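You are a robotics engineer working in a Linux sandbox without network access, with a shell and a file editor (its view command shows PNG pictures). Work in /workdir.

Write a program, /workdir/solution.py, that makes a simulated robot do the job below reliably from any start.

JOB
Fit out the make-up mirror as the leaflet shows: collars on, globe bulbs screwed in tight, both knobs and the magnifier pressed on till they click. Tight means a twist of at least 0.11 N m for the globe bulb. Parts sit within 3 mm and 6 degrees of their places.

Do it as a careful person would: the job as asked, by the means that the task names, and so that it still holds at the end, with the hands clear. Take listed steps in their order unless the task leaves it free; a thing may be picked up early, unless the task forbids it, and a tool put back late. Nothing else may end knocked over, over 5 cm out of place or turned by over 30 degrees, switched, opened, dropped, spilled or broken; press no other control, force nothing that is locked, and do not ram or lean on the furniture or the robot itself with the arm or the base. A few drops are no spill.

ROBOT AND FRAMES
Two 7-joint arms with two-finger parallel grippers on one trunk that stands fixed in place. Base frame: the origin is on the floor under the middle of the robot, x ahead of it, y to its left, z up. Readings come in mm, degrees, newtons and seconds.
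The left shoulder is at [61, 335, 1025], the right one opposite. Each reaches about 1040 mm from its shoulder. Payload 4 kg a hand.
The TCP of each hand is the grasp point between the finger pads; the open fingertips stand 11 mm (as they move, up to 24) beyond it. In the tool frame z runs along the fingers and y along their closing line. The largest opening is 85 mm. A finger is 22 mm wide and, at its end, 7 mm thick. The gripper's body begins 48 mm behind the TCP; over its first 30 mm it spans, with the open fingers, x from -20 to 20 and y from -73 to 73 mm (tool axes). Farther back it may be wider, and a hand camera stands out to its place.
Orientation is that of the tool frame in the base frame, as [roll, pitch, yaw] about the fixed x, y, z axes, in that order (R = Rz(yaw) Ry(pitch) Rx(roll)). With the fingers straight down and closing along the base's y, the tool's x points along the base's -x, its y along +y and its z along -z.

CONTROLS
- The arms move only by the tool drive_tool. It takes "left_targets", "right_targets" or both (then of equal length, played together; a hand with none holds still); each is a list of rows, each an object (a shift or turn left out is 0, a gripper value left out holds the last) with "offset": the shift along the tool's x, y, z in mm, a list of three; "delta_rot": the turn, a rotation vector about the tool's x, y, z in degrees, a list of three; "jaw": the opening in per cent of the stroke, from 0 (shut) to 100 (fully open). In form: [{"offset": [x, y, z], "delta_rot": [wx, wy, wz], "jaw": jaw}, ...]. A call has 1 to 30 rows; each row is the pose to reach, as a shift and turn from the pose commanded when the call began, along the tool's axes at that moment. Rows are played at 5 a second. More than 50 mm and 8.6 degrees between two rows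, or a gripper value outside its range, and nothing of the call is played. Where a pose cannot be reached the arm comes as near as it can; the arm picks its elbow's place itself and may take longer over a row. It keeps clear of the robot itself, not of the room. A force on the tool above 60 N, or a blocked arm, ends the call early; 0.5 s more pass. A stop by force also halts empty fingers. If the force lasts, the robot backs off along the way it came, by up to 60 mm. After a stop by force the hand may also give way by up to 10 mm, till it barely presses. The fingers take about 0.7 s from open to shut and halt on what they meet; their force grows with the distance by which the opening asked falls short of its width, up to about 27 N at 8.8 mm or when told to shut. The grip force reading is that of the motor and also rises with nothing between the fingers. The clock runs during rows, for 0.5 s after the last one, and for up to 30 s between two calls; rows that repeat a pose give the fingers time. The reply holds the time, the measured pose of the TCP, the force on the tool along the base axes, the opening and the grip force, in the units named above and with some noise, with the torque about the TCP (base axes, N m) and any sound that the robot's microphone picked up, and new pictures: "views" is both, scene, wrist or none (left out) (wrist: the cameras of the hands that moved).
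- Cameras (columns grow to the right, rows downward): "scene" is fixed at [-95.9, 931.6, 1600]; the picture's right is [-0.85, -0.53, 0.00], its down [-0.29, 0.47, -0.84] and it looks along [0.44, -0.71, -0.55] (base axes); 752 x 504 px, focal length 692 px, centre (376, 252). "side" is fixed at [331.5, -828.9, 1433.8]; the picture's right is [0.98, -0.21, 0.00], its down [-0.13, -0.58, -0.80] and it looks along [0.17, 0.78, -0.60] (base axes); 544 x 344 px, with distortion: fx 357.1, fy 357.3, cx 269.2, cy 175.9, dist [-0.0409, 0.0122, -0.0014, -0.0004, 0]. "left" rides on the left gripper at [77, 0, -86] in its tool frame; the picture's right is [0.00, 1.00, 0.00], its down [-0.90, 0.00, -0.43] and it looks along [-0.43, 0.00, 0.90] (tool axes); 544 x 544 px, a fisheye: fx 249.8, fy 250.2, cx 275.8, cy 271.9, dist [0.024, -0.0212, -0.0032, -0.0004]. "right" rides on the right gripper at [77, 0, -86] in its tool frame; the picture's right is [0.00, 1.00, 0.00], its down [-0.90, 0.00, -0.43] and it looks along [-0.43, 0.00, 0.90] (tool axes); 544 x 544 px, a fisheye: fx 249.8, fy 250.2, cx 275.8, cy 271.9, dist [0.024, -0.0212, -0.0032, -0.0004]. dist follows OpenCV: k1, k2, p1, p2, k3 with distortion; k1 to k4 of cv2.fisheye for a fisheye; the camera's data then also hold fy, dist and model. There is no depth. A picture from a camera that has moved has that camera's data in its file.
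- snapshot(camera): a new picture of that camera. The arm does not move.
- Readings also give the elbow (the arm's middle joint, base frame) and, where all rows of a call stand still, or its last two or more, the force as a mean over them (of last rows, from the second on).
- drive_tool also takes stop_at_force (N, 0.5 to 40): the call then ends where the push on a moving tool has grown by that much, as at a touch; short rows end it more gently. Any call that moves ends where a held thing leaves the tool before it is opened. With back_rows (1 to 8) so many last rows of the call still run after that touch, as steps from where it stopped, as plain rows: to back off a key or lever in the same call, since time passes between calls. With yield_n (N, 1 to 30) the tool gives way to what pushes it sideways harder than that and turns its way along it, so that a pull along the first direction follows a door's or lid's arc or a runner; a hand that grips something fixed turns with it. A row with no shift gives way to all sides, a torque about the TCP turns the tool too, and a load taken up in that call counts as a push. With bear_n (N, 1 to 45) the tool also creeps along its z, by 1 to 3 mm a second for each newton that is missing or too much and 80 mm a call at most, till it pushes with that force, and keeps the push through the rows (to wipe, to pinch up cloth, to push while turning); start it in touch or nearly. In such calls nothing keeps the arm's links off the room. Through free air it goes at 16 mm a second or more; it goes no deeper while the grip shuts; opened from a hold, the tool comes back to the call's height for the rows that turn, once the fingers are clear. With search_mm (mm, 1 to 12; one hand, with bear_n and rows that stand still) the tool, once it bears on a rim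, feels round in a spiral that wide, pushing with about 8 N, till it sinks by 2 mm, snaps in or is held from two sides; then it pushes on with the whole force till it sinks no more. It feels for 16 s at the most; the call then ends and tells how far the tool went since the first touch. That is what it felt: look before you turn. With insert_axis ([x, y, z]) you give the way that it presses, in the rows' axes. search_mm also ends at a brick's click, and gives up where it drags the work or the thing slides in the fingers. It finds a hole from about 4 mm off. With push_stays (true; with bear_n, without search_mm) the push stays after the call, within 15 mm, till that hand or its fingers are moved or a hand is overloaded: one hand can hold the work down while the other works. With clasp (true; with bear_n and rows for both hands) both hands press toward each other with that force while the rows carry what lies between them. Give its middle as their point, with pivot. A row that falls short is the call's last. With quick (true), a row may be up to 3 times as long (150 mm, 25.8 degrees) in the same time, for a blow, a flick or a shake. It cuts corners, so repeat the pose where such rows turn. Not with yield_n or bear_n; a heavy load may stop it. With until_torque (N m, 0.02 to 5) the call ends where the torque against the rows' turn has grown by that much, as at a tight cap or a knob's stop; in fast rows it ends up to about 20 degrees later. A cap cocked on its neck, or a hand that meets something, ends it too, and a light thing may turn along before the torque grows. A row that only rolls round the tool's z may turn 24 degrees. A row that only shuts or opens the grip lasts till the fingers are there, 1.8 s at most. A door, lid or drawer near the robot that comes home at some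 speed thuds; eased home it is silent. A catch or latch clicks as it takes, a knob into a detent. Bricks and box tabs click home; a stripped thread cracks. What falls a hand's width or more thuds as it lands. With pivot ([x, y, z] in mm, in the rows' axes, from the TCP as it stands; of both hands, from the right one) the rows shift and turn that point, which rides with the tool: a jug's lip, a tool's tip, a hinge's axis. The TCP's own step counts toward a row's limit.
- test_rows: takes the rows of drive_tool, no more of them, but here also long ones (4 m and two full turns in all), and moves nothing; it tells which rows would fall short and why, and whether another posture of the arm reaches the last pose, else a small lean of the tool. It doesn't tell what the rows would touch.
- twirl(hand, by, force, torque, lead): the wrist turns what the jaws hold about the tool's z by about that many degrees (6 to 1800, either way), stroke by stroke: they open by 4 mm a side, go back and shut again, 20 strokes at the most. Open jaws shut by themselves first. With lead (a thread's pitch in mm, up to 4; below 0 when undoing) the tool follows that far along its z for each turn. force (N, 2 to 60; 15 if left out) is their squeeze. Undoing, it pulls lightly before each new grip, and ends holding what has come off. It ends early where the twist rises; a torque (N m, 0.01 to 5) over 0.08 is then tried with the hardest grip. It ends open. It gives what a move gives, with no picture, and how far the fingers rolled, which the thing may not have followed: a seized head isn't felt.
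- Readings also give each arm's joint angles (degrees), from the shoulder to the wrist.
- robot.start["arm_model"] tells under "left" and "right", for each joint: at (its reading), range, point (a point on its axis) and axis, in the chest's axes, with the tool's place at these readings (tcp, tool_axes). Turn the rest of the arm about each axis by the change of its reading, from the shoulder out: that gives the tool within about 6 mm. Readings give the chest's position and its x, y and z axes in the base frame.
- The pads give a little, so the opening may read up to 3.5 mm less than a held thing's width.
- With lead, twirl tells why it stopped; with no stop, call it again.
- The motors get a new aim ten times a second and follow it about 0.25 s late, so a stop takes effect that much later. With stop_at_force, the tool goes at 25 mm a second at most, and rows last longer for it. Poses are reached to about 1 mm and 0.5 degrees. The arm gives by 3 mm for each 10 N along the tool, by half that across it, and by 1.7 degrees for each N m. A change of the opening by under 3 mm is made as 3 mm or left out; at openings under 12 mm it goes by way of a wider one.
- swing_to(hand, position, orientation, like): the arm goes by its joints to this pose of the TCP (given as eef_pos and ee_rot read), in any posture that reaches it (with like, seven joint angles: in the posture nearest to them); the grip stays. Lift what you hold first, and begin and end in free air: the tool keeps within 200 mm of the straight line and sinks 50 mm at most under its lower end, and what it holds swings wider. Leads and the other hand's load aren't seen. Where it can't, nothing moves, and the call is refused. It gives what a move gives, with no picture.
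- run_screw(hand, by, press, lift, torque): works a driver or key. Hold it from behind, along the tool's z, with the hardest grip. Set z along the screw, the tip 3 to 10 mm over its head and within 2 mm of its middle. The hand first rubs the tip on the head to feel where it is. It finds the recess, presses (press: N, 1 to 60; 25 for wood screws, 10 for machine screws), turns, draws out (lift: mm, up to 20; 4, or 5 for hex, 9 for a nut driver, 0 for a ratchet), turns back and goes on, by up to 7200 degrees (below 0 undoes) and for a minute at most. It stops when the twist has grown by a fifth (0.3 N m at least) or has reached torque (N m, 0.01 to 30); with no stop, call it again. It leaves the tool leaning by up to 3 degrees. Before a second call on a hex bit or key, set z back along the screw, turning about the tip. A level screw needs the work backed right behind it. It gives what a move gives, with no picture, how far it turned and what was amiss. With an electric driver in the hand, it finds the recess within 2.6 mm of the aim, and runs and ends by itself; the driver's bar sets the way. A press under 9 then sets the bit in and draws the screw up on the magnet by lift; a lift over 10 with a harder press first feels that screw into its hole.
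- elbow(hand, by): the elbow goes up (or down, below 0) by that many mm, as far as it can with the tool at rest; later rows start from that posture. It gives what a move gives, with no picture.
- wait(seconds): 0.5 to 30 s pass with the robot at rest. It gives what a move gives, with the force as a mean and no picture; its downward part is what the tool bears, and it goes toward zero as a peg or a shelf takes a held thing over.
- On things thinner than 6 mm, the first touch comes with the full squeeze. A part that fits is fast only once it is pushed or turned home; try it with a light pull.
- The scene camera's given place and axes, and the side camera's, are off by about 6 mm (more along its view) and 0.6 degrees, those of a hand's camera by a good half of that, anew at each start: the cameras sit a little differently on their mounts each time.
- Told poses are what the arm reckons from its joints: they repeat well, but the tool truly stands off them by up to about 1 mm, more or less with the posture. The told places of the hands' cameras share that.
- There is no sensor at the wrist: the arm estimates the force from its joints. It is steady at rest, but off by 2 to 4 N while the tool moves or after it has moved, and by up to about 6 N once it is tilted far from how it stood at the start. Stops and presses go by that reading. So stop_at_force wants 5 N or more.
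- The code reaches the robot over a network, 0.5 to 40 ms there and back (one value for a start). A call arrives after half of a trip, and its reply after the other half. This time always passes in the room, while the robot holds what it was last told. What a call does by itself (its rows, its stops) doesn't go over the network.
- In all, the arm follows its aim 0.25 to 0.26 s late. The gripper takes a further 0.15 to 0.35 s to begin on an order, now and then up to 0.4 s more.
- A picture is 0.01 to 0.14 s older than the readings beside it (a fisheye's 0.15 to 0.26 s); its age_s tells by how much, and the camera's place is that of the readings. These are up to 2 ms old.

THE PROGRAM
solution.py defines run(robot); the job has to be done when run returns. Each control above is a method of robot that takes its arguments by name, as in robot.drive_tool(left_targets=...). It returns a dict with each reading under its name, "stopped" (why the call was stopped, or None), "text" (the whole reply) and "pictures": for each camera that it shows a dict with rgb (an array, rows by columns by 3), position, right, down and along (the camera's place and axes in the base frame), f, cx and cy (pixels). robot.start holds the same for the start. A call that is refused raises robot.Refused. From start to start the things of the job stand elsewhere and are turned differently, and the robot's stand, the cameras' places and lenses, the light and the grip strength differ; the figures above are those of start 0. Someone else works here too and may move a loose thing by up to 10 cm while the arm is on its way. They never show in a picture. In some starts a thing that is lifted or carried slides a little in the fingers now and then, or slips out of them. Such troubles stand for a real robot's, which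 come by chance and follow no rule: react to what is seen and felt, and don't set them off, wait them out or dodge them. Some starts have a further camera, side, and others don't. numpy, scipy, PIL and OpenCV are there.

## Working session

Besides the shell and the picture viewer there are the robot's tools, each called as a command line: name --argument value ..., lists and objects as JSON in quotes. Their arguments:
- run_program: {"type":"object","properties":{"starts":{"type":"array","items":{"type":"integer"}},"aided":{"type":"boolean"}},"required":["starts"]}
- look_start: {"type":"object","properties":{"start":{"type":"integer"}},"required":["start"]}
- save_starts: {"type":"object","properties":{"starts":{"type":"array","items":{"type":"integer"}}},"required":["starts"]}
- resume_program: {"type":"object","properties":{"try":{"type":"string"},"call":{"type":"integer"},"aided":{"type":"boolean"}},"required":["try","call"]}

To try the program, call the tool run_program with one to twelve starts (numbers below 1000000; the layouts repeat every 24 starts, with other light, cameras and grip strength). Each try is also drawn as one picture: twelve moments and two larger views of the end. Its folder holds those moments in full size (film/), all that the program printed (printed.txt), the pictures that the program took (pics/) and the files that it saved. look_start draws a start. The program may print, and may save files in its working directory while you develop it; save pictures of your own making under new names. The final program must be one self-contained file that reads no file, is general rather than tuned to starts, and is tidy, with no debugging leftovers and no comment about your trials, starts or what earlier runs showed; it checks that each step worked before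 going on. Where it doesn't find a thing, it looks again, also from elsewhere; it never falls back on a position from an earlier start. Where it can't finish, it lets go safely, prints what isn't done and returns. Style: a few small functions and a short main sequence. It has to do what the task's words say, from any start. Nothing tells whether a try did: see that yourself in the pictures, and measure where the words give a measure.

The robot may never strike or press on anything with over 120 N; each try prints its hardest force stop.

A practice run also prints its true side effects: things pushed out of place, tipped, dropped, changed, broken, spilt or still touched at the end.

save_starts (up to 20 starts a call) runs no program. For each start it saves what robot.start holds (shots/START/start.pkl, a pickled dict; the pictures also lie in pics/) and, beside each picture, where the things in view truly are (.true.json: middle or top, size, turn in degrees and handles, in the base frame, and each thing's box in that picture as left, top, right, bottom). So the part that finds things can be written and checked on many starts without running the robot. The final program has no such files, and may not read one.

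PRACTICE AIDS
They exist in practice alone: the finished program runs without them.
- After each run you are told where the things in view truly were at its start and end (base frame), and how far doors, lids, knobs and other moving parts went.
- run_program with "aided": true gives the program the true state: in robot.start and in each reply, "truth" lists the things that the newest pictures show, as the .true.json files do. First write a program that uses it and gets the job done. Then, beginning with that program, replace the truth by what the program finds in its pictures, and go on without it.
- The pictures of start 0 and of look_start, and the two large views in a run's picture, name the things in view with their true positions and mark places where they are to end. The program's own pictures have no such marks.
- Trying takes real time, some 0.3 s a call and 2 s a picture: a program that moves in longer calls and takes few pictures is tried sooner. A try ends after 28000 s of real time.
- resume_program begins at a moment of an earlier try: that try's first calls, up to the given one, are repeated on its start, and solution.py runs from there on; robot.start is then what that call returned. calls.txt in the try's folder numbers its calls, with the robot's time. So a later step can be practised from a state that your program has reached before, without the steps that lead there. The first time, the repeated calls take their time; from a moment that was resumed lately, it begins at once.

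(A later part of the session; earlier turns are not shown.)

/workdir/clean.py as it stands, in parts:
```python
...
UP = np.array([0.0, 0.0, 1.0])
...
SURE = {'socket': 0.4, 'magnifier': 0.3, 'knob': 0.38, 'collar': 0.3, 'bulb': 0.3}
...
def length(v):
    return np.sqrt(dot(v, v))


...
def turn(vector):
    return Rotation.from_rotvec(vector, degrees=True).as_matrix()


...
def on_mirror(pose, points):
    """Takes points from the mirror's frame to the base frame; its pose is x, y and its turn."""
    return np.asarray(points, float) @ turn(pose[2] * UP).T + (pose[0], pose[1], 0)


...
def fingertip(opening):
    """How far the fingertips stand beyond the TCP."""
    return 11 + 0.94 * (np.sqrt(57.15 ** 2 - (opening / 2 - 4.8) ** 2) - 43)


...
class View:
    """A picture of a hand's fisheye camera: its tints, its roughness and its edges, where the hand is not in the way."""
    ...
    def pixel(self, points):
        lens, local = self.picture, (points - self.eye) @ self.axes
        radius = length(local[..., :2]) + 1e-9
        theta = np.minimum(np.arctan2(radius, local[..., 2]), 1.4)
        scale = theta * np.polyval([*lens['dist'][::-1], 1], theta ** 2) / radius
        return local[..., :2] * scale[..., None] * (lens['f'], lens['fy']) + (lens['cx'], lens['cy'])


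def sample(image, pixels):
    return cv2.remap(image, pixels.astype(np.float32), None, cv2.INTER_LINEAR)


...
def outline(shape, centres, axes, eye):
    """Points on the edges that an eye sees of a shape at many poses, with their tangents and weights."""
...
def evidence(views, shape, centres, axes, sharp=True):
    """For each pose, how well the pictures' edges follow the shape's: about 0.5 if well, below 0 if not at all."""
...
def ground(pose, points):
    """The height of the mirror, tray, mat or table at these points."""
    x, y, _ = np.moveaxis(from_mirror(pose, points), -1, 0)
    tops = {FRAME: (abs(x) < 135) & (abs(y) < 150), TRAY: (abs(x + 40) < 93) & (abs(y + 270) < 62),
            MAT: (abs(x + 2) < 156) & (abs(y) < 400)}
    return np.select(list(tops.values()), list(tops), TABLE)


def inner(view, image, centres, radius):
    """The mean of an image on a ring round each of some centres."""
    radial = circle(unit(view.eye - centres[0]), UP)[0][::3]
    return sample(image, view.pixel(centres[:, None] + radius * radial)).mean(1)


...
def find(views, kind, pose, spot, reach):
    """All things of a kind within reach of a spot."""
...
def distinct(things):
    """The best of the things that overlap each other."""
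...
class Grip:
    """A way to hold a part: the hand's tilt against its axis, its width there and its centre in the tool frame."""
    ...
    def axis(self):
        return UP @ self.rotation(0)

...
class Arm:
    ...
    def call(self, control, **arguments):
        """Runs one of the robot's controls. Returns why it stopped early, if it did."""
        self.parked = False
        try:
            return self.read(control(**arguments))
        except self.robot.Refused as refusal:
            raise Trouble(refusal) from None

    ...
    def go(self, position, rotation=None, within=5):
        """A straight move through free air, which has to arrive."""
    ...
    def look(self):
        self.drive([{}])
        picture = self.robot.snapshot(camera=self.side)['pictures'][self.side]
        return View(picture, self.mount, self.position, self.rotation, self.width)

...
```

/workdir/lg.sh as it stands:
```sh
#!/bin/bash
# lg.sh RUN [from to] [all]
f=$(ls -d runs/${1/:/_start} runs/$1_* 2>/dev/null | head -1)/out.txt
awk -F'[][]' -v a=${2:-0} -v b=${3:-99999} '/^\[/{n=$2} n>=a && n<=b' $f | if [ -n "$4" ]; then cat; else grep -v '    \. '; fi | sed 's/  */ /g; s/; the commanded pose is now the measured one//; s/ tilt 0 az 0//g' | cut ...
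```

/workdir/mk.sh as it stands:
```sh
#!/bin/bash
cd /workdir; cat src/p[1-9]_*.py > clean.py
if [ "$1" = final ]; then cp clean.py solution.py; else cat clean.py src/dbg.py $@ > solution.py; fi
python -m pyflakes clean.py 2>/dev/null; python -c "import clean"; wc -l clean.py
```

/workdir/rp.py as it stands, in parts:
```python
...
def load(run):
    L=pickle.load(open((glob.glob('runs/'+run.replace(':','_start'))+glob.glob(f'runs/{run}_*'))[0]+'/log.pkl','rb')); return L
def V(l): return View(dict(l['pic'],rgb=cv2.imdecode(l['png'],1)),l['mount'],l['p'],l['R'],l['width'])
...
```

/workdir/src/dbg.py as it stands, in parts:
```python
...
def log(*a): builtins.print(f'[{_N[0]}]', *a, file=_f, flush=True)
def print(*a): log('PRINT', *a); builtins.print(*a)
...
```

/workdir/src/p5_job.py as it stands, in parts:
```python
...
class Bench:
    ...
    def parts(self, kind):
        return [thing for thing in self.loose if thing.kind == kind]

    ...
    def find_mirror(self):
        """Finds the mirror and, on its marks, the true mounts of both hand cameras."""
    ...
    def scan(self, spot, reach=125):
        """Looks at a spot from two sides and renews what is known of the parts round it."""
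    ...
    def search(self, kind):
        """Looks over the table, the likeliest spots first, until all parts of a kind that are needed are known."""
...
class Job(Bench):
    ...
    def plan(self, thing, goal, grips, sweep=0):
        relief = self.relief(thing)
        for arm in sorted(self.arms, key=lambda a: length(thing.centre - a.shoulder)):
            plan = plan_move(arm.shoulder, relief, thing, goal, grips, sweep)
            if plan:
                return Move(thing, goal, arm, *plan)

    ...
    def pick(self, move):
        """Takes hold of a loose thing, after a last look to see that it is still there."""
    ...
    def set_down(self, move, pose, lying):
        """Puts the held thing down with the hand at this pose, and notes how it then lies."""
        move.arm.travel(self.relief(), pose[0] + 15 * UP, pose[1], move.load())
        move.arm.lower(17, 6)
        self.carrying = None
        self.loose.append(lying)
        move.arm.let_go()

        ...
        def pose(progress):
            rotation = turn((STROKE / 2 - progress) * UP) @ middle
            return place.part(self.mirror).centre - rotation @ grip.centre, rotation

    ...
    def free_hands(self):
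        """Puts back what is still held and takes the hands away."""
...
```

View /workdir/v/a.png

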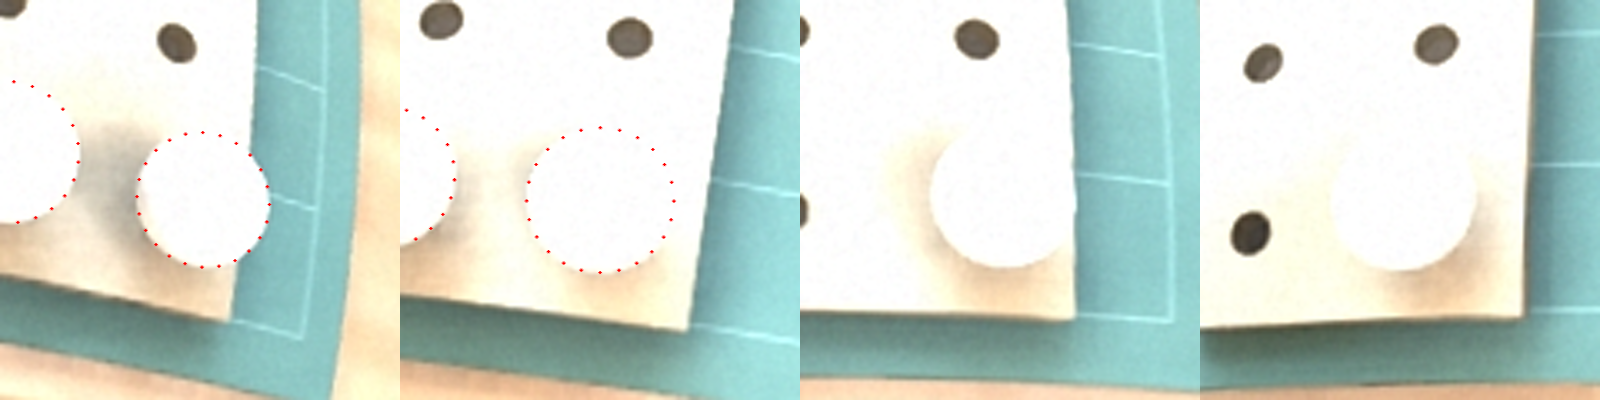

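```bash
cd /workdir; cat > b10.py <<'E'
# candidates for bulbs in all logged right-side scans, labelled by truth
from rp import *
import re
clean.SURE['bulb']=0.1
def vec(s): return np.array([float(x) for x in s.split()])
out=[]
for d in sorted(glob.glob('runs/018_*')+glob.glob('runs/017_*')):
    L=pickle.load(open(d+'/log.pkl','rb')); pose=None; n=0; seen=set()
    for l in open(d+'/out.txt'):
        m=re.search(r'register \[.*?\] \[(.*?)\]',l)
        if m: pose=vec(m[1])
        m=re.search(r'> scan \[(.*?)\]',l)
        if m: spot=vec(m[1])
        m=re.search(r'< scan pic (\d+)',l)
        if m and spot[1]<pose[1]+60:
            key=tuple((spot//30).astype(int))
            if key in seen and n>12: continue
            seen.add(key); n+=1
            i=int(m[1]); out.append((d,i,pose,spot))
print(len(out)); pickle.dump(out,open('scans.pkl','wb'))
# saturation of the tray
for d in sorted({o[0] for o in out}):
    L=pickle.load(open(d+'/log.pkl','rb')); r=[]
    for o in out:
        if o[0]==d:
            v=V(L[o[1]]); p=on_mirror(o[2],[(-70,-270,825),(-10,-270,825),(35,-270,825)]); px=v.pixel(p)
            if length((o[3]-p[1])[:2])<120: r.append(np.median(sample(v.rgb,px[None])[0],0))
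    print(d,np.median(r,0) if r else None,np.max(r,0) if r else None)
E
python b10.py
```

```text
257
runs/017_start25 None None
runs/017_start27 [188.9 174.3 158.8] [207.  188.8 168.6]
runs/017_start31 [180.8 165.7 148. ] [208.  188.4 168.6]
runs/017_start32 [181.8 170.6 156.1] [196.1 187.1 173.3]
runs/017_start33 [174.6 158.7 142.2] [196.2 175.3 152.5]
runs/017_start34 [210.3 195.2 176.8] [213.6 198.1 179.7]
runs/017_start44 [194.2 178.  158.7] [213.9 197.4 176.4]
runs/017_start45 [205.8 186.9 168.3] [212.8 195.2 176.6]
runs/018_start28 [195.2 178.1 162.2] [213.8 194.2 177. ]
runs/018_start30 [254.6 253.9 231.2] [255. 255. 255.]
runs/018_start35 [167.5 153.  135.5] [208.3 186.9 167.2]
runs/018_start36 [193.3 174.3 152.5] [214.4 193.1 165.3]
runs/018_start37 [197.6 177.4 155.5] [228.4 202.8 180.4]
runs/018_start39 [202.1 171.8 145.9] [242.  204.1 174.1]
runs/018_start40 [215.6 194.1 174.4] [234.7 210.7 189.7]
runs/018_start41 [159.8 158.8 152.7] [177.5 176.2 164.5]
runs/018_start42 [184.2 171.1 154.8] [220.7 204.3 184.4]
runs/018_start43 [193.5 170.6 149.2] [224.6 200.2 175.8]
runs/018_start46 [231.  210.8 186.8] [248.6 228.1 201. ]
runs/018_start47 [173.9 158.8 144.9] [213.9 195.1 177.2]
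```

save_starts --starts '[30,100,101,102,103,104,105,106,107,108,109,110,111,112,113,114,115,116,117,118]'

```text
shots/30: start.pkl, pics/000_scene.true.json, pics/000_right.true.json, pics/000_left.true.json, pics/000_side.true.json
shots/100: start.pkl, pics/000_scene.true.json, pics/000_right.true.json, pics/000_left.true.json, pics/000_side.true.json
shots/101: start.pkl, pics/000_scene.true.json, pics/000_right.true.json, pics/000_left.true.json, pics/000_side.true.json
shots/102: start.pkl, pics/000_scene.true.json, pics/000_right.true.json, pics/000_left.true.json, pics/000_side.true.json
shots/103: start.pkl, pics/000_scene.true.json, pics/000_right.true.json, pics/000_left.true.json, pics/000_side.true.json
shots/104: start.pkl, pics/000_scene.true.json, pics/000_right.true.json, pics/000_left.true.json, pics/000_side.true.json
shots/105: start.pkl, pics/000_scene.true.json, pics/000_right.true.json, pics/000_left.true.json, pics/000_side.true.json
shots/106: start.pkl, pics/000_scene.true.json, pics/000_right.true.json, pics/000_left.true.json, pics/000_side.true.json
shots/107: start.pkl, pics/000_scene.true.json, pics/000_right.true.json, pics/000_left.true.json, pics/000_side.true.json
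shots/108: start.pkl, pics/000_scene.true.json, pics/000_right.true.json, pics/000_left.true.json, pics/000_side.true.json
shots/109: start.pkl, pics/000_scene.true.json, pics/000_right.true.json, pics/000_left.true.json, pics/000_side.true.json
shots/110: start.pkl, pics/000_scene.true.json, pics/000_right.true.json, pics/000_left.true.json, pics/000_side.true.json
shots/111: start.pkl, pics/000_scene.true.json, pics/000_right.true.json, pics/000_left.true.json, pics/000_side.true.json
shots/112: start.pkl, pics/000_scene.true.json, pics/000_right.true.json, pics/000_left.true.json, pics/000_side.true.json
shots/113: start.pkl, pics/000_scene.true.json, pics/000_right.true.json, pics/000_left.true.json, pics/000_side.true.json
shots/114: start.pkl, pics/000_scene.true.json, pics/000_right.true.json, pics/000_left.true.json, pics/000_side.true.json
shots/115: start.pkl, pics/000_scene.true.json, pics/000_right.true.json, pics/000_left.true.json, pics/000_side.true.json
shots/116: start.pkl, pics/000_scene.true.json, pics/000_right.true.json, pics/000_left.true.json, pics/000_side.true.json
shots/117: start.pkl, pics/000_scene.true.json, pics/000_right.true.json, pics/000_left.true.json, pics/000_side.true.json
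shots/118: start.pkl, pics/000_scene.true.json, pics/000_right.true.json, pics/000_left.true.json, pics/000_side.true.json
```

save_starts --starts '[119,120,121,122,123,124,125,126,127,128,129,130,131,132,133,134,135,136,137,138]'

```text
shots/119: start.pkl, pics/000_scene.true.json, pics/000_right.true.json, pics/000_left.true.json, pics/000_side.true.json
shots/120: start.pkl, pics/000_scene.true.json, pics/000_right.true.json, pics/000_left.true.json, pics/000_side.true.json
shots/121: start.pkl, pics/000_scene.true.json, pics/000_right.true.json, pics/000_left.true.json, pics/000_side.true.json
shots/122: start.pkl, pics/000_scene.true.json, pics/000_right.true.json, pics/000_left.true.json, pics/000_side.true.json
shots/123: start.pkl, pics/000_scene.true.json, pics/000_right.true.json, pics/000_left.true.json, pics/000_side.true.json
shots/124: start.pkl, pics/000_scene.true.json, pics/000_right.true.json, pics/000_left.true.json, pics/000_side.true.json
shots/125: start.pkl, pics/000_scene.true.json, pics/000_right.true.json, pics/000_left.true.json, pics/000_side.true.json
shots/126: start.pkl, pics/000_scene.true.json, pics/000_right.true.json, pics/000_left.true.json, pics/000_side.true.json
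shots/127: start.pkl, pics/000_scene.true.json, pics/000_right.true.json, pics/000_left.true.json, pics/000_side.true.json
shots/128: start.pkl, pics/000_scene.true.json, pics/000_right.true.json, pics/000_left.true.json, pics/000_side.true.json
shots/129: start.pkl, pics/000_scene.true.json, pics/000_right.true.json, pics/000_left.true.json, pics/000_side.true.json
shots/130: start.pkl, pics/000_scene.true.json, pics/000_right.true.json, pics/000_left.true.json, pics/000_side.true.json
shots/131: start.pkl, pics/000_scene.true.json, pics/000_right.true.json, pics/000_left.true.json, pics/000_side.true.json
shots/132: start.pkl, pics/000_scene.true.json, pics/000_right.true.json, pics/000_left.true.json, pics/000_side.true.json
shots/133: start.pkl, pics/000_scene.true.json, pics/000_right.true.json, pics/000_left.true.json, pics/000_side.true.json
shots/134: start.pkl, pics/000_scene.true.json, pics/000_right.true.json, pics/000_left.true.json, pics/000_side.true.json
shots/135: start.pkl, pics/000_scene.true.json, pics/000_right.true.json, pics/000_left.true.json, pics/000_side.true.json
shots/136: start.pkl, pics/000_scene.true.json, pics/000_right.true.json, pics/000_left.true.json, pics/000_side.true.json
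shots/137: start.pkl, pics/000_scene.true.json, pics/000_right.true.json, pics/000_left.true.json, pics/000_side.true.json
shots/138: start.pkl, pics/000_scene.true.json, pics/000_right.true.json, pics/000_left.true.json, pics/000_side.true.json
```

save_starts --starts '[139,140,141,142,143,144,145,146,147,148,149,150,151,152,153,154,155,156,157,158]'

```text
shots/139: start.pkl, pics/000_scene.true.json, pics/000_right.true.json, pics/000_left.true.json, pics/000_side.true.json
shots/140: start.pkl, pics/000_scene.true.json, pics/000_right.true.json, pics/000_left.true.json, pics/000_side.true.json
shots/141: start.pkl, pics/000_scene.true.json, pics/000_right.true.json, pics/000_left.true.json, pics/000_side.true.json
shots/142: start.pkl, pics/000_scene.true.json, pics/000_right.true.json, pics/000_left.true.json, pics/000_side.true.json
shots/143: start.pkl, pics/000_scene.true.json, pics/000_right.true.json, pics/000_left.true.json, pics/000_side.true.json
shots/144: start.pkl, pics/000_scene.true.json, pics/000_right.true.json, pics/000_left.true.json, pics/000_side.true.json
shots/145: start.pkl, pics/000_scene.true.json, pics/000_right.true.json, pics/000_left.true.json, pics/000_side.true.json
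shots/146: start.pkl, pics/000_scene.true.json, pics/000_right.true.json, pics/000_left.true.json, pics/000_side.true.json
shots/147: start.pkl, pics/000_scene.true.json, pics/000_right.true.json, pics/000_left.true.json, pics/000_side.true.json
shots/148: start.pkl, pics/000_scene.true.json, pics/000_right.true.json, pics/000_left.true.json, pics/000_side.true.json
shots/149: start.pkl, pics/000_scene.true.json, pics/000_right.true.json, pics/000_left.true.json, pics/000_side.true.json
shots/150: start.pkl, pics/000_scene.true.json, pics/000_right.true.json, pics/000_left.true.json, pics/000_side.true.json
shots/151: start.pkl, pics/000_scene.true.json, pics/000_right.true.json, pics/000_left.true.json, pics/000_side.true.json
shots/152: start.pkl, pics/000_scene.true.json, pics/000_right.true.json, pics/000_left.true.json, pics/000_side.true.json
shots/153: start.pkl, pics/000_scene.true.json, pics/000_right.true.json, pics/000_left.true.json, pics/000_side.true.json
shots/154: start.pkl, pics/000_scene.true.json, pics/000_right.true.json, pics/000_left.true.json, pics/000_side.true.json
shots/155: start.pkl, pics/000_scene.true.json, pics/000_right.true.json, pics/000_left.true.json, pics/000_side.true.json
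shots/156: start.pkl, pics/000_scene.true.json, pics/000_right.true.json, pics/000_left.true.json, pics/000_side.true.json
shots/157: start.pkl, pics/000_scene.true.json, pics/000_right.true.json, pics/000_left.true.json, pics/000_side.true.json
shots/158: start.pkl, pics/000_scene.true.json, pics/000_right.true.json, pics/000_left.true.json, pics/000_side.true.json
```

```bash
cd /workdir; cat > b11.py <<'E'
from rp import *
import os
R=[]
for s in [30]+list(range(100,159)):
    for side in ('left','right'):
        im=np.array(Image.open(f'shots/{s}/pics/000_{side}.png').convert('RGB')).astype(np.float32)
        yy,xx=np.mgrid[:544,:544]; m=(xx-272)**2+(yy-272)**2<245**2
        g=im.mean(2); green=m&(im[...,1]>im[...,0]+12)&(yy<300)
        mat=np.median(g[green]) if green.sum()>300 else 0
        hf=g-cv2.GaussianBlur(g,None,1); noise=1.48*np.median(abs(hf[green])) if mat else 0
        gr=np.hypot(cv2.Sobel(g,-1,1,0),cv2.Sobel(g,-1,0,1)); g2=cv2.GaussianBlur(g,None,1.5); gr2=np.hypot(cv2.Sobel(g2,-1,1,0),cv2.Sobel(g2,-1,0,1))
        e=m&(gr2>60); sharp=np.percentile(gr[e],95)/np.percentile(gr2[e],95)
        R.append((s,side,mat,(im.min(2)[m]>250).mean()*100,np.median(g[m]),noise,sharp))
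for k,name in ((2,'mat'),(3,'sat%'),(4,'median'),(5,'noise'),(6,'sharp')):
    r=sorted(R,key=lambda x:x[k]); f=lambda q:' '.join(f'{x[0]}{x[1][0]}:{x[k]:.2f}' for x in q)
    print(name,f(r[:5]),'| med',f([r[len(r)//2]]),'|',f(r[-8:]))
print([x for x in R if x[0]==30])
E
python b11.py
```

```text
mat 145r:0.00 147r:0.00 133r:75.67 147l:79.33 151l:79.67 | med 156r:116.00 | 104l:139.33 129l:139.33 144l:141.00 150l:142.00 155r:142.67 150r:143.00 30r:195.67 100r:210.33
sat% 102l:0.00 105l:0.00 107l:0.00 107r:0.00 108l:0.00 | med 105r:1.67 | 137r:6.94 134r:7.09 126r:7.45 152l:7.61 101r:7.68 155r:8.11 132r:8.23 30r:22.36
median 125l:72.00 134l:75.67 133r:77.67 108r:80.00 129r:80.00 | med 138l:94.33 | 132r:106.33 128l:107.67 100l:109.00 101r:110.33 150r:110.67 104r:113.33 119l:114.67 30r:169.67
noise 145r:0.00 147r:0.00 129r:1.25 112l:1.27 136r:1.29 | med 126l:2.16 | 110l:3.11 133r:3.19 151l:3.52 157r:3.64 127l:3.81 103l:3.84 131l:4.10 109r:4.70
sharp 123r:1.44 119r:1.46 149r:1.47 122r:1.48 112r:1.51 | med 129l:1.75 | 119l:1.99 127l:1.99 105l:2.00 124l:2.00 110l:2.00 104l:2.03 131l:2.03 152l:2.03
[(30, 'left', np.float32(127.666664), np.float64(4.5102334141257705), np.float32(105.333336), np.float32(1.6919641), np.float32(1.7029675)), (30, 'right', np.float32(195.66667), np.float64(22.356522707625075), np.float32(169.66667), np.float32(2.9018939), np.float32(1.8684491))]
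```

```bash
cd /workdir; cat > b12.py <<'E'
# bulb candidates with features, at normal and raised exposure
from rp import *
S=pickle.load(open('scans.pkl','rb')); part=int(sys.argv[1]); res=[]
clean.SURE['bulb']=0.12
last=None
for k,(d,i,pose,spot) in enumerate(S):
    if k%4!=part: continue
    if d!=last: L=pickle.load(open(d+'/log.pkl','rb')); last=d
    if not L[i]['truth']: continue
    T={}
    for l in (L[i],L[i+1]):
        for t in l['truth']:
            if 'bulb' in t['name']: T[tuple((np.array(t['centre'])/5).round())]=t
    T=[np.array(t['centre'],float) for t in T.values()]
    for gain in ((1,) if 'start30' in d else (1,1.55)):
        vs=[]
        for l in (L[i],L[i+1]):
            rgb=np.clip(cv2.imdecode(l['png'],1)*float(gain),0,255).astype(np.uint8)
            vs.append(View(dict(l['pic'],rgb=rgb),l['mount'],l['p'],l['R'],l['width']))
        F=distinct(find(vs,'bulb',pose,spot,125)); got=[]
        for f in F:
            true=any(9<length(f.centre-t)<15 for t in T)
            sat=[]; sc=[]; ins=[]
            for v in vs:
                P,_,_=outline('bulb',f.centre[None],UP[None],v.eye); px=v.pixel(P)
                white=cv2.erode((v.rgb.min(2)>247).astype(np.float32),None)
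                sat.append((sample(white,px)*sample(v.free,px)).mean()); sc.append(evidence([v],'bulb',f.centre[None],UP[None])[0])
                ins.append(inner(v,v.rough,f.centre[None],9)[0])
            res.append(dict(d=d,i=i,gain=gain,true=true,c=f.centre,score=f.score,sat=sat,sc=sc,rough=ins,h=f.centre[2]-ground(pose,f.centre)))
        for t in T:
            if length((t-spot)[:2])<100 and t[2]<860 and not any(9<length(f.centre-t)<15 for f in F):
                res.append(dict(d=d,i=i,gain=gain,true='missed',c=t))
pickle.dump(res,open(f'b12_{part}.pkl','wb'))
E
export OMP_NUM_THREADS=1 OPENBLAS_NUM_THREADS=1; time ( (python b12.py 0; python b12.py 2) & (python b12.py 1; python b12.py 3); wait )
```

```text
real	1m52.094s
user	3m32.086s
sys	0m6.144s
```

```bash
cd /workdir; cat > b13.py <<'E'
from rp import *
R=sum([pickle.load(open(f'b12_{k}.pkl','rb')) for k in range(4)],[])
for g in (1,1.55):
    r=[x for x in R if x['gain']==g]; print('gain',g,'missed',[(x['d'][5:],x['i'],x['c'].tolist()) for x in r if x['true']=='missed'][:8],sum(x['true']=='missed' for x in r))
    T=[x for x in r if x['true'] is True]; F=[x for x in r if x['true'] is False]; print(len(T),len(F))
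    for w in (0,0.15,0.3,0.45):
        f=lambda q:np.array([x['score']+w*np.mean(x['sat']) for x in q])
        print(' w',w,'true pct',np.percentile(f(T),[0,1,5,10,50]).round(2).tolist(),'false',np.percentile(f(F),[50,90,95,99,100]).round(2).tolist(), [(th,int((f(T)<th).sum()),int((f(F)>th).sum())) for th in (0.22,0.26,0.3,.34)])
    for x in sorted(F,key=lambda x:-x['score'])[:8]: print('   F',x['d'][5:],x['i'],x['c'],round(x['score'],2),np.round(x['sat'],2).tolist(),round(x['h']),np.round(x['rough'],2).tolist())
E
python b13.py 2>&1 | cut -c1-250
```

```text
gain 1 missed [('017_start27', 89, [897.0, -610.0, 817.0]), ('017_start27', 92, [716.0, -562.0, 817.0])] 2
510 75
 w 0 true pct [0.23, 0.3, 0.43, 0.49, 0.59] false [0.18, 0.36, 0.37, 0.37, 0.38] [(0.22, 0, 25), (0.26, 1, 18), (0.3, 6, 16), (0.34, 9, 14)]
 w 0.15 true pct [0.27, 0.33, 0.44, 0.49, 0.59] false [0.18, 0.36, 0.37, 0.38, 0.38] [(0.22, 0, 26), (0.26, 0, 19), (0.3, 4, 16), (0.34, 7, 14)]
 w 0.3 true pct [0.27, 0.35, 0.44, 0.5, 0.59] false [0.19, 0.36, 0.37, 0.38, 0.39] [(0.22, 0, 27), (0.26, 0, 20), (0.3, 3, 16), (0.34, 5, 14)]
 w 0.45 true pct [0.27, 0.37, 0.44, 0.5, 0.59] false [0.19, 0.36, 0.37, 0.39, 0.39] [(0.22, 0, 28), (0.26, 0, 21), (0.3, 2, 18), (0.34, 4, 14)]
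   F 017_start25 39 [620.8 -85.2 851.9] 0.38 [0.0, 0.0] 19 [0.07999999821186066, 0.09000000357627869]
   F 017_start25 30 [621.  -86.3 853.1] 0.37 [0.0, 0.0] 20 [0.05999999865889549, 0.10999999940395355]
   F 017_start25 60 [620.8 -84.9 851.2] 0.37 [0.0, 0.0] 18 [0.07000000029802322, 0.07000000029802322]
   F 018_start39 17 [568.9 -81.7 853.9] 0.37 [0.10999999940395355, 0.0] 21 [0.11999999731779099, 0.03999999910593033]
   F 017_start25 18 [621.  -85.3 849.8] 0.36 [0.0, 0.0] 17 [0.07000000029802322, 0.09000000357627869]
   F 017_start25 45 [620.7 -86.4 853.4] 0.36 [0.0, 0.0] 20 [0.05999999865889549, 0.11999999731779099]
   F 017_start25 22 [621.1 -85.  851.5] 0.36 [0.0, 0.0] 19 [0.07999999821186066, 0.09000000357627869]
   F 018_start46 145 [ 825.3 -123.7  823.4] 0.36 [0.0, 0.009999999776482582] 18 [0.20999999344348907, 0.09000000357627869]
gain 1.55 missed [('017_start32', 54, [585.0, -269.0, 841.0]), ('018_start28', 54, [623.0, -281.0, 841.0]), ('018_start40', 77, [647.0, -219.0, 841.0]), ('018_start46', 179, [631.0, -145.0, 841.0]), ('018_start47', 103, [572.0, -369.0, 841.0]), ('017
451 98
 w 0 true pct [0.2, 0.23, 0.29, 0.33, 0.49] false [0.17, 0.22, 0.23, 0.33, 0.34] [(0.22, 3, 9), (0.26, 8, 3), (0.3, 29, 2), (0.34, 50, 0)]
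 w 0.15 true pct [0.24, 0.27, 0.33, 0.36, 0.5] false [0.18, 0.27, 0.28, 0.36, 0.37] [(0.22, 0, 34), (0.26, 2, 19), (0.3, 10, 3), (0.34, 31, 2)]
 w 0.3 true pct [0.27, 0.31, 0.36, 0.39, 0.52] false [0.2, 0.34, 0.35, 0.39, 0.4] [(0.22, 0, 41), (0.26, 0, 36), (0.3, 3, 23), (0.34, 11, 8)]
 w 0.45 true pct [0.28, 0.34, 0.39, 0.42, 0.53] false [0.2, 0.4, 0.41, 0.42, 0.43] [(0.22, 0, 47), (0.26, 0, 39), (0.3, 1, 36), (0.34, 3, 26)]
   F 018_start37 102 [ 623.3 -281.   856.1] 0.34 [0.17000000178813934, 0.23999999463558197] 31 [0.0, 0.0]
   F 018_start46 96 [ 572.8 -155.9  856. ] 0.33 [0.0, 0.3799999952316284] 31 [0.0, 0.0]
   F 018_start46 109 [ 824.  -128.1  827.1] 0.27 [0.30000001192092896, 0.23999999463558197] 22 [0.0, 0.0]
   F 018_start39 17 [559.4 -74.8 888.1] 0.25 [0.6299999952316284, 0.0] 55 [0.3400000035762787, 0.0]
   F 018_start37 109 [ 624.7 -219.8  855.9] 0.25 [0.009999999776482582, 0.3100000023841858] 31 [0.0, 0.0]
   F 018_start46 145 [ 824.6 -123.1  826.1] 0.23 [0.12999999523162842, 0.27000001072883606] 21 [0.019999999552965164, 0.0]
   F 017_start34 57 [578.8 -88.8 860.7] 0.23 [0.5899999737739563, 0.0] 28 [0.0, 0.03999999910593033]
   F 017_start25 45 [610.1 -74.9 884.4] 0.22 [0.6000000238418579, 0.0] 51 [0.2800000011920929, 0.0]
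```

```bash
cd /workdir; cat > ex9.py <<'E'

def _run(robot):
    job = Job(robot); job.find_mirror(); arm = job.right
    spot = np.array([716., -310, 825])
    def rel():
        arm.look()
        t = min([t for t in _T[0] if 'bulb' in t['name']], key=lambda t: length(np.array(t['centre']) - arm.position))
        return f"rel {(np.array(t['centre']) - arm.position) @ arm.rotation} tilt {t['tilt']} w {arm.width}"
    for depth in (5, 2, 0, -2, -4, -6):
        try:
            job.scan(spot)
            bulb = min([t for t in job.parts('bulb') if t.axis[2] < .9], key=lambda t: length(t.centre - spot)); spot = bulb.centre
            grips = [Grip(tilt, 40, (fingertip(40) - depth) * UP, abs(abs(tilt) - 77) / 10) for tilt in (-80, -70, -60, 60, 70, 80)]
            move = job.plan(bulb, bulb, grips)
            job.pick(move)
            log('EXP', depth, 'gripped', rel())
            p, R = arm.position, arm.rotation
            arm.go(p + 70 * UP); log('EXP', depth, 'lifted', rel())
            arm.go(p + 90 * UP + (-60, -50, 0), turn(40 * UP) @ R); arm.go(p + 70 * UP, R); arm.call(robot.wait, seconds=10); log('EXP', depth, 'moved', rel())
            job.set_down(move, move.pick, bulb)
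        except Trouble as e:
            job.free_hands()
E
./mk.sh ex9.py
```

```text
987 clean.py
```

run_program --starts '[46]' --aided true

```text
start 46: the program ran to its end; ended at 322 s after 218 calls; force stops 0; side effects: none; picture: runs/022_start46/film.png
truly, at the start (base frame, mm): make-up mirror middle [675.0, 70.0, 827.0], turned -90.0 degrees; brass collar middle [565.0, 285.0, 811.0], turned -90.0 degrees; brass collar middle [565.0, 350.0, 811.0], turned -90.0 degrees; brass collar middle [663.0, 296.0, 811.0], turned -81.0 degrees; brass collar middle [615.0, 359.0, 811.0], turned 93.0 degrees; brass collar middle [724.0, 259.0, 811.0], turned 22.0 degrees; brass collar middle [695.0, 350.0, 811.0], turned -90.0 degrees; globe bulb middle [573.0, -169.0, 841.0], turned -90.0 degrees; globe bulb middle [635.0, -169.0, 841.0], turned -90.0 degrees; globe bulb middle [697.0, -169.0, 841.0], turned -90.0 degrees; globe bulb middle [629.0, -279.0, 821.0], turned -32.0 degrees; globe bulb middle [716.0, -302.0, 822.0], turned -138.0 degrees; globe bulb middle [527.0, -326.0, 818.0], turned -178.0 degrees; dimmer knob middle [521.0, 439.0, 814.0], turned -124.0 degrees; dimmer knob middle [705.0, 420.0, 814.0], turned -90.0 degrees; spot magnifier middle [597.0, 425.0, 815.0], turned 110.0 degrees
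truly, at the end (base frame, mm): make-up mirror middle [675.0, 70.0, 827.0], turned -90.0 degrees; brass collar middle [565.0, 285.0, 811.0], turned -90.0 degrees; brass collar middle [565.0, 350.0, 811.0], turned -90.0 degrees; brass collar middle [663.0, 296.0, 811.0], turned -81.0 degrees; brass collar middle [615.0, 359.0, 811.0], turned 93.0 degrees; brass collar middle [724.0, 259.0, 811.0], turned 22.0 degrees; brass collar middle [695.0, 350.0, 811.0], turned -90.0 degrees; globe bulb middle [573.0, -169.0, 841.0], turned -90.0 degrees; globe bulb middle [635.0, -169.0, 841.0], turned -90.0 degrees; globe bulb middle [697.0, -169.0, 841.0], turned -90.0 degrees; globe bulb middle [629.0, -279.0, 821.0], turned -32.0 degrees; globe bulb middle [719.0, -281.0, 822.0], turned -111.0 degrees; globe bulb middle [527.0, -326.0, 818.0], turned -178.0 degrees; dimmer knob middle [521.0, 439.0, 814.0], turned -124.0 degrees; dimmer knob middle [705.0, 420.0, 814.0], turned -90.0 degrees; spot magnifier middle [597.0, 425.0, 815.0], turned 110.0 degrees
```

```bash
cd /workdir; ./mk.sh; W=200 ./lg.sh 019:46 | grep -E 'EXP|TROUB|> pick|Trace|Error'; cat g4.py
```

```text
987 clean.py
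from clean import *
import time,sys
np.set_printoptions(precision=0,suppress=True,linewidth=200)
class R: start={**{f'{s}_{k}':v for s in('left','right') for k,v in dict(eef_pos=[0,0,0],ee_rot=[0,0,0],width=85,**{'joint angles':[0]*7}).items()},'text':'','stopped':None}
rng=np.random.default_rng(int(sys.argv[1]))
for n in range(24):
    j=Job(R); j.mirror=np.array([rng.choice([625,675,725]),rng.choice([-130,-80,-30,20,70]),0.])
    nb=rng.choice([0,3,5])
    for p in j.places[:9+nb]: p.filled=p.home=True; p.turned=900
    while True:
        g=np.array([rng.uniform(-140,60),rng.uniform(-188,-170),825.2]); az=rng.uniform(-180,180); ax=-posture(az,-77)[:,2]
        tip=g-38*ax
        if (tip[1]<-157 or tip[0]<-142) and (tip[1]>-201 or not -140<tip[0]<60): break
    b=Thing('bulb',on_mirror(j.mirror,g),ax); j.loose=[b]
    if nb==0: j.loose+=[Thing('bulb',on_mirror(j.mirror,(x,-239,853)),UP) for x in (-102,-40,22) if rng.random()<.7]
    t=time.time(); goal=j.places[9+nb].part(j.mirror); m=j.route(b,goal)
    print(j.mirror[:2],'fitted',nb,'tray',len(j.loose)-1,g[:2],int(az),'->',m and ('direct' if m.goal is goal else 'detour',m.arm.side,m.grip.tilt,m.grip.width,m.grip.cost,from_mirror(j.mirror,m.goal.centre)[:2],int(bearing(m.goal.axis))),round(time.time()-t,1))awk: fatal: cannot open file `/out.txt' for reading: No such file or directory
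```

```bash
cd /workdir; W=200 ./lg.sh 022:46 | grep -E 'EXP|TROUB|> pick|Trace|Error'
```

```text
[51] > pick (<bulb [ 727.9 -306.5 825. ] tilt 73 az -24 s 0.54>, right, <grip tilt 80 w 40 c 0.3>, R(lean 24 to 53 yaw -18), R(lean 24 to 53 yaw -18))
[61] EXP 5 gripped rel [-13.3 -0.3 18.5] tilt 77 w 40.2
[64] EXP 5 lifted rel [-13.4 -0. 18.4] tilt 77 w 40.2
[69] EXP 5 moved rel [-13.4 0.1 18.2] tilt 77 w 40.2
[84] > pick (<bulb [ 727.6 -306.5 825.6] tilt 75 az -24 s 0.54>, right, <grip tilt 80 w 40 c 0.3>, R(lean 33 to 61 yaw -16), R(lean 33 to 61 yaw -16))
[94] EXP 2 gripped rel [-13.1 -0.4 23.9] tilt 77 w 39.4
[97] EXP 2 lifted rel [-12.2 -0.9 23.3] tilt 78 w 39.4
[102] EXP 2 moved rel [-13. -0.6 23.4] tilt 77 w 39.4
[117] > pick (<bulb [ 729.3 -301.6 824.7] tilt 76 az -20 s 0.54>, right, <grip tilt 80 w 40 c 0.3>, R(lean 30 to 65 yaw -14), R(lean 30 to 65 yaw -14))
[127] EXP 0 gripped rel [-12.7 -0. 25.8] tilt 77 w 38.2
[130] EXP 0 lifted rel [-12.8 0. 25.4] tilt 77 w 38.2
[135] EXP 0 moved rel [-12.6 0.2 25. ] tilt 78 w 38.2
[150] > pick (<bulb [ 729.1 -302.1 824.2] tilt 74 az -21 s 0.54>, right, <grip tilt 80 w 40 c 0.3>, R(lean 30 to 62 yaw -14), R(lean 30 to 62 yaw -14))
[161] EXP -2 gripped rel [-11.5 -0.7 25.7] tilt 78 w 38.2
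[164] EXP -2 lifted rel [-11.5 -0.1 26.2] tilt 77 w 38.2
[169] EXP -2 moved rel [-11.7 -0.2 26.1] tilt 78 w 38.2
[185] > pick (<bulb [ 731. -302.9 824.9] tilt 73 az -21 s 0.55>, right, <grip tilt 80 w 40 c 0.3>, R(lean 31 to 61 yaw -14), R(lean 31 to 61 yaw -14))
[195] EXP -4 gripped rel [-13.2 0.1 28.8] tilt 78 w 36.7
[196] TROUBLE the right hand met something
[208] > pick (<bulb [ 727.3 -286.9 825.3] tilt 70 az -26 s 0.55>, right, <grip tilt 80 w 40 c 0.3>, R(lean 36 to 53 yaw -16), R(lean 36 to 53 yaw -16))
[216] TROUBLE the bulb is not in the fingers
```

```bash
cd /workdir; cat g3.py; cat lay.py | head -30; python - <<'E'
import json
d=json.load(open('shots/100/pics/000_scene.true.json')); print(str(d)[:1500])
E
```

```text
from geo import *
import glob
from PIL import Image
ims=[]
for d in sorted(glob.glob('runs/01[01]_*')):
    L=pickle.load(open(d+'/log.pkl','rb')); T=pickle.load(open(d+'/truth.pkl','rb'))
    m=[t for t in T if 'mirror' in t['name']][0]['centre']
    s=[l for l in L if l['tag']=='survey']
    a=ortho(s[1],815,m[0]-190,m[0]+110,m[1]+130,m[1]+450,1.15); b=ortho(s[4],825,m[0]-190,m[0]+110,m[1]-480,m[1]-130,1.15)
    im=np.hstack([a,b]); cv2.putText(im,d.split('start')[1],(5,20),0,.6,(255,0,0),2); ims.append(im)
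ims+=[ims[0]*0]*(15-len(ims))
Image.fromarray(np.vstack([np.hstack(ims[i*3:i*3+3]) for i in range(5)])).save('v/a.png')
import json,glob,numpy as np
def things(s):
    seen={}
    for f in glob.glob(f'shots/{s}/pics/*.true.json'):
        for t in json.load(open(f))['things']: seen[(t['name'],tuple(t['centre']))]=t
    return list(seen.values())
if __name__=='__main__':
  for s in range(24):
    T=things(s); m=np.array([t for t in T if 'mirror' in t['name']][0]['centre'])
    print(s,m[:2].astype(int),len(T),' '.join(f"({t['centre'][0]-m[0]:.0f},{t['centre'][1]-m[1]:.0f},{t['centre'][2]-800:.0f})t{t['tilt']}" for t in T if 'bulb' in t['name'] and (t['tilt']>3 or t['centre'][2]!=841)))
{'time_s': 0.0, 'things': [{'name': 'make-up mirror', 'centre': [725.0, 20.0, 827.0], 'size': [300.0, 270.0, 44.0], 'yaw': -90.0, 'tilt': 0, 'foot_top_z': [805.0, 849.0], 'box': [274, 213, 499, 347]}, {'name': 'brass collar', 'centre': [615.0, 235.0, 811.0], 'size': [36.0, 36.0, 13.0], 'yaw': -90.0, 'tilt': 0, 'foot_top_z': [805.0, 818.0], 'box': [251, 249, 271, 264]}, {'name': 'brass collar', 'centre': [615.0, 300.0, 811.0], 'size': [36.0, 36.0, 13.0], 'yaw': -90.0, 'tilt': 0, 'foot_top_z': [805.0, 818.0], 'box': [230, 237, 250, 252]}, {'name': 'brass collar', 'centre': [680.0, 235.0, 811.0], 'size': [36.0, 36.0, 13.0], 'yaw': -90.0, 'tilt': 0, 'foot_top_z': [805.0, 818.0], 'box': [278, 236, 297, 251]}, {'name': 'brass collar', 'centre': [680.0, 300.0, 811.0], 'size': [36.0, 36.0, 13.0], 'yaw': -90.0, 'tilt': 0, 'foot_top_z': [805.0, 818.0], 'box': [257, 225, 275, 239]}, {'name': 'brass collar', 'centre': [735.0, 259.0, 811.0], 'size': [36.0, 36.0, 13.0], 'yaw': 86.0, 'tilt': 0, 'foot_top_z': [805.0, 818.0], 'box': [291, 222, 310, 236]}, {'name': 'brass collar', 'centre': [754.0, 419.0, 811.0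], 'size': [36.0, 36.0, 13.0], 'yaw': 45.0, 'tilt': 14, 'foot_top_z': [798.0, 823.0], 'box': [248, 196, 266, 207]}, {'name': 'globe bulb', 'centre': [623.0, -219.0, 841.0], 'size': [40.0, 40.0, 64.0], 'yaw': -90.0, 'tilt': 0, 'foot_top_z': [809.0, 872.0], 'box': [448, 325, 476, 358]}, {'name': 'globe bulb', 'centre': [685.0, -219.0, 841.0], 'size': [40.0, 40.0, 64.0], 'yaw': -90.0, 'tilt
```

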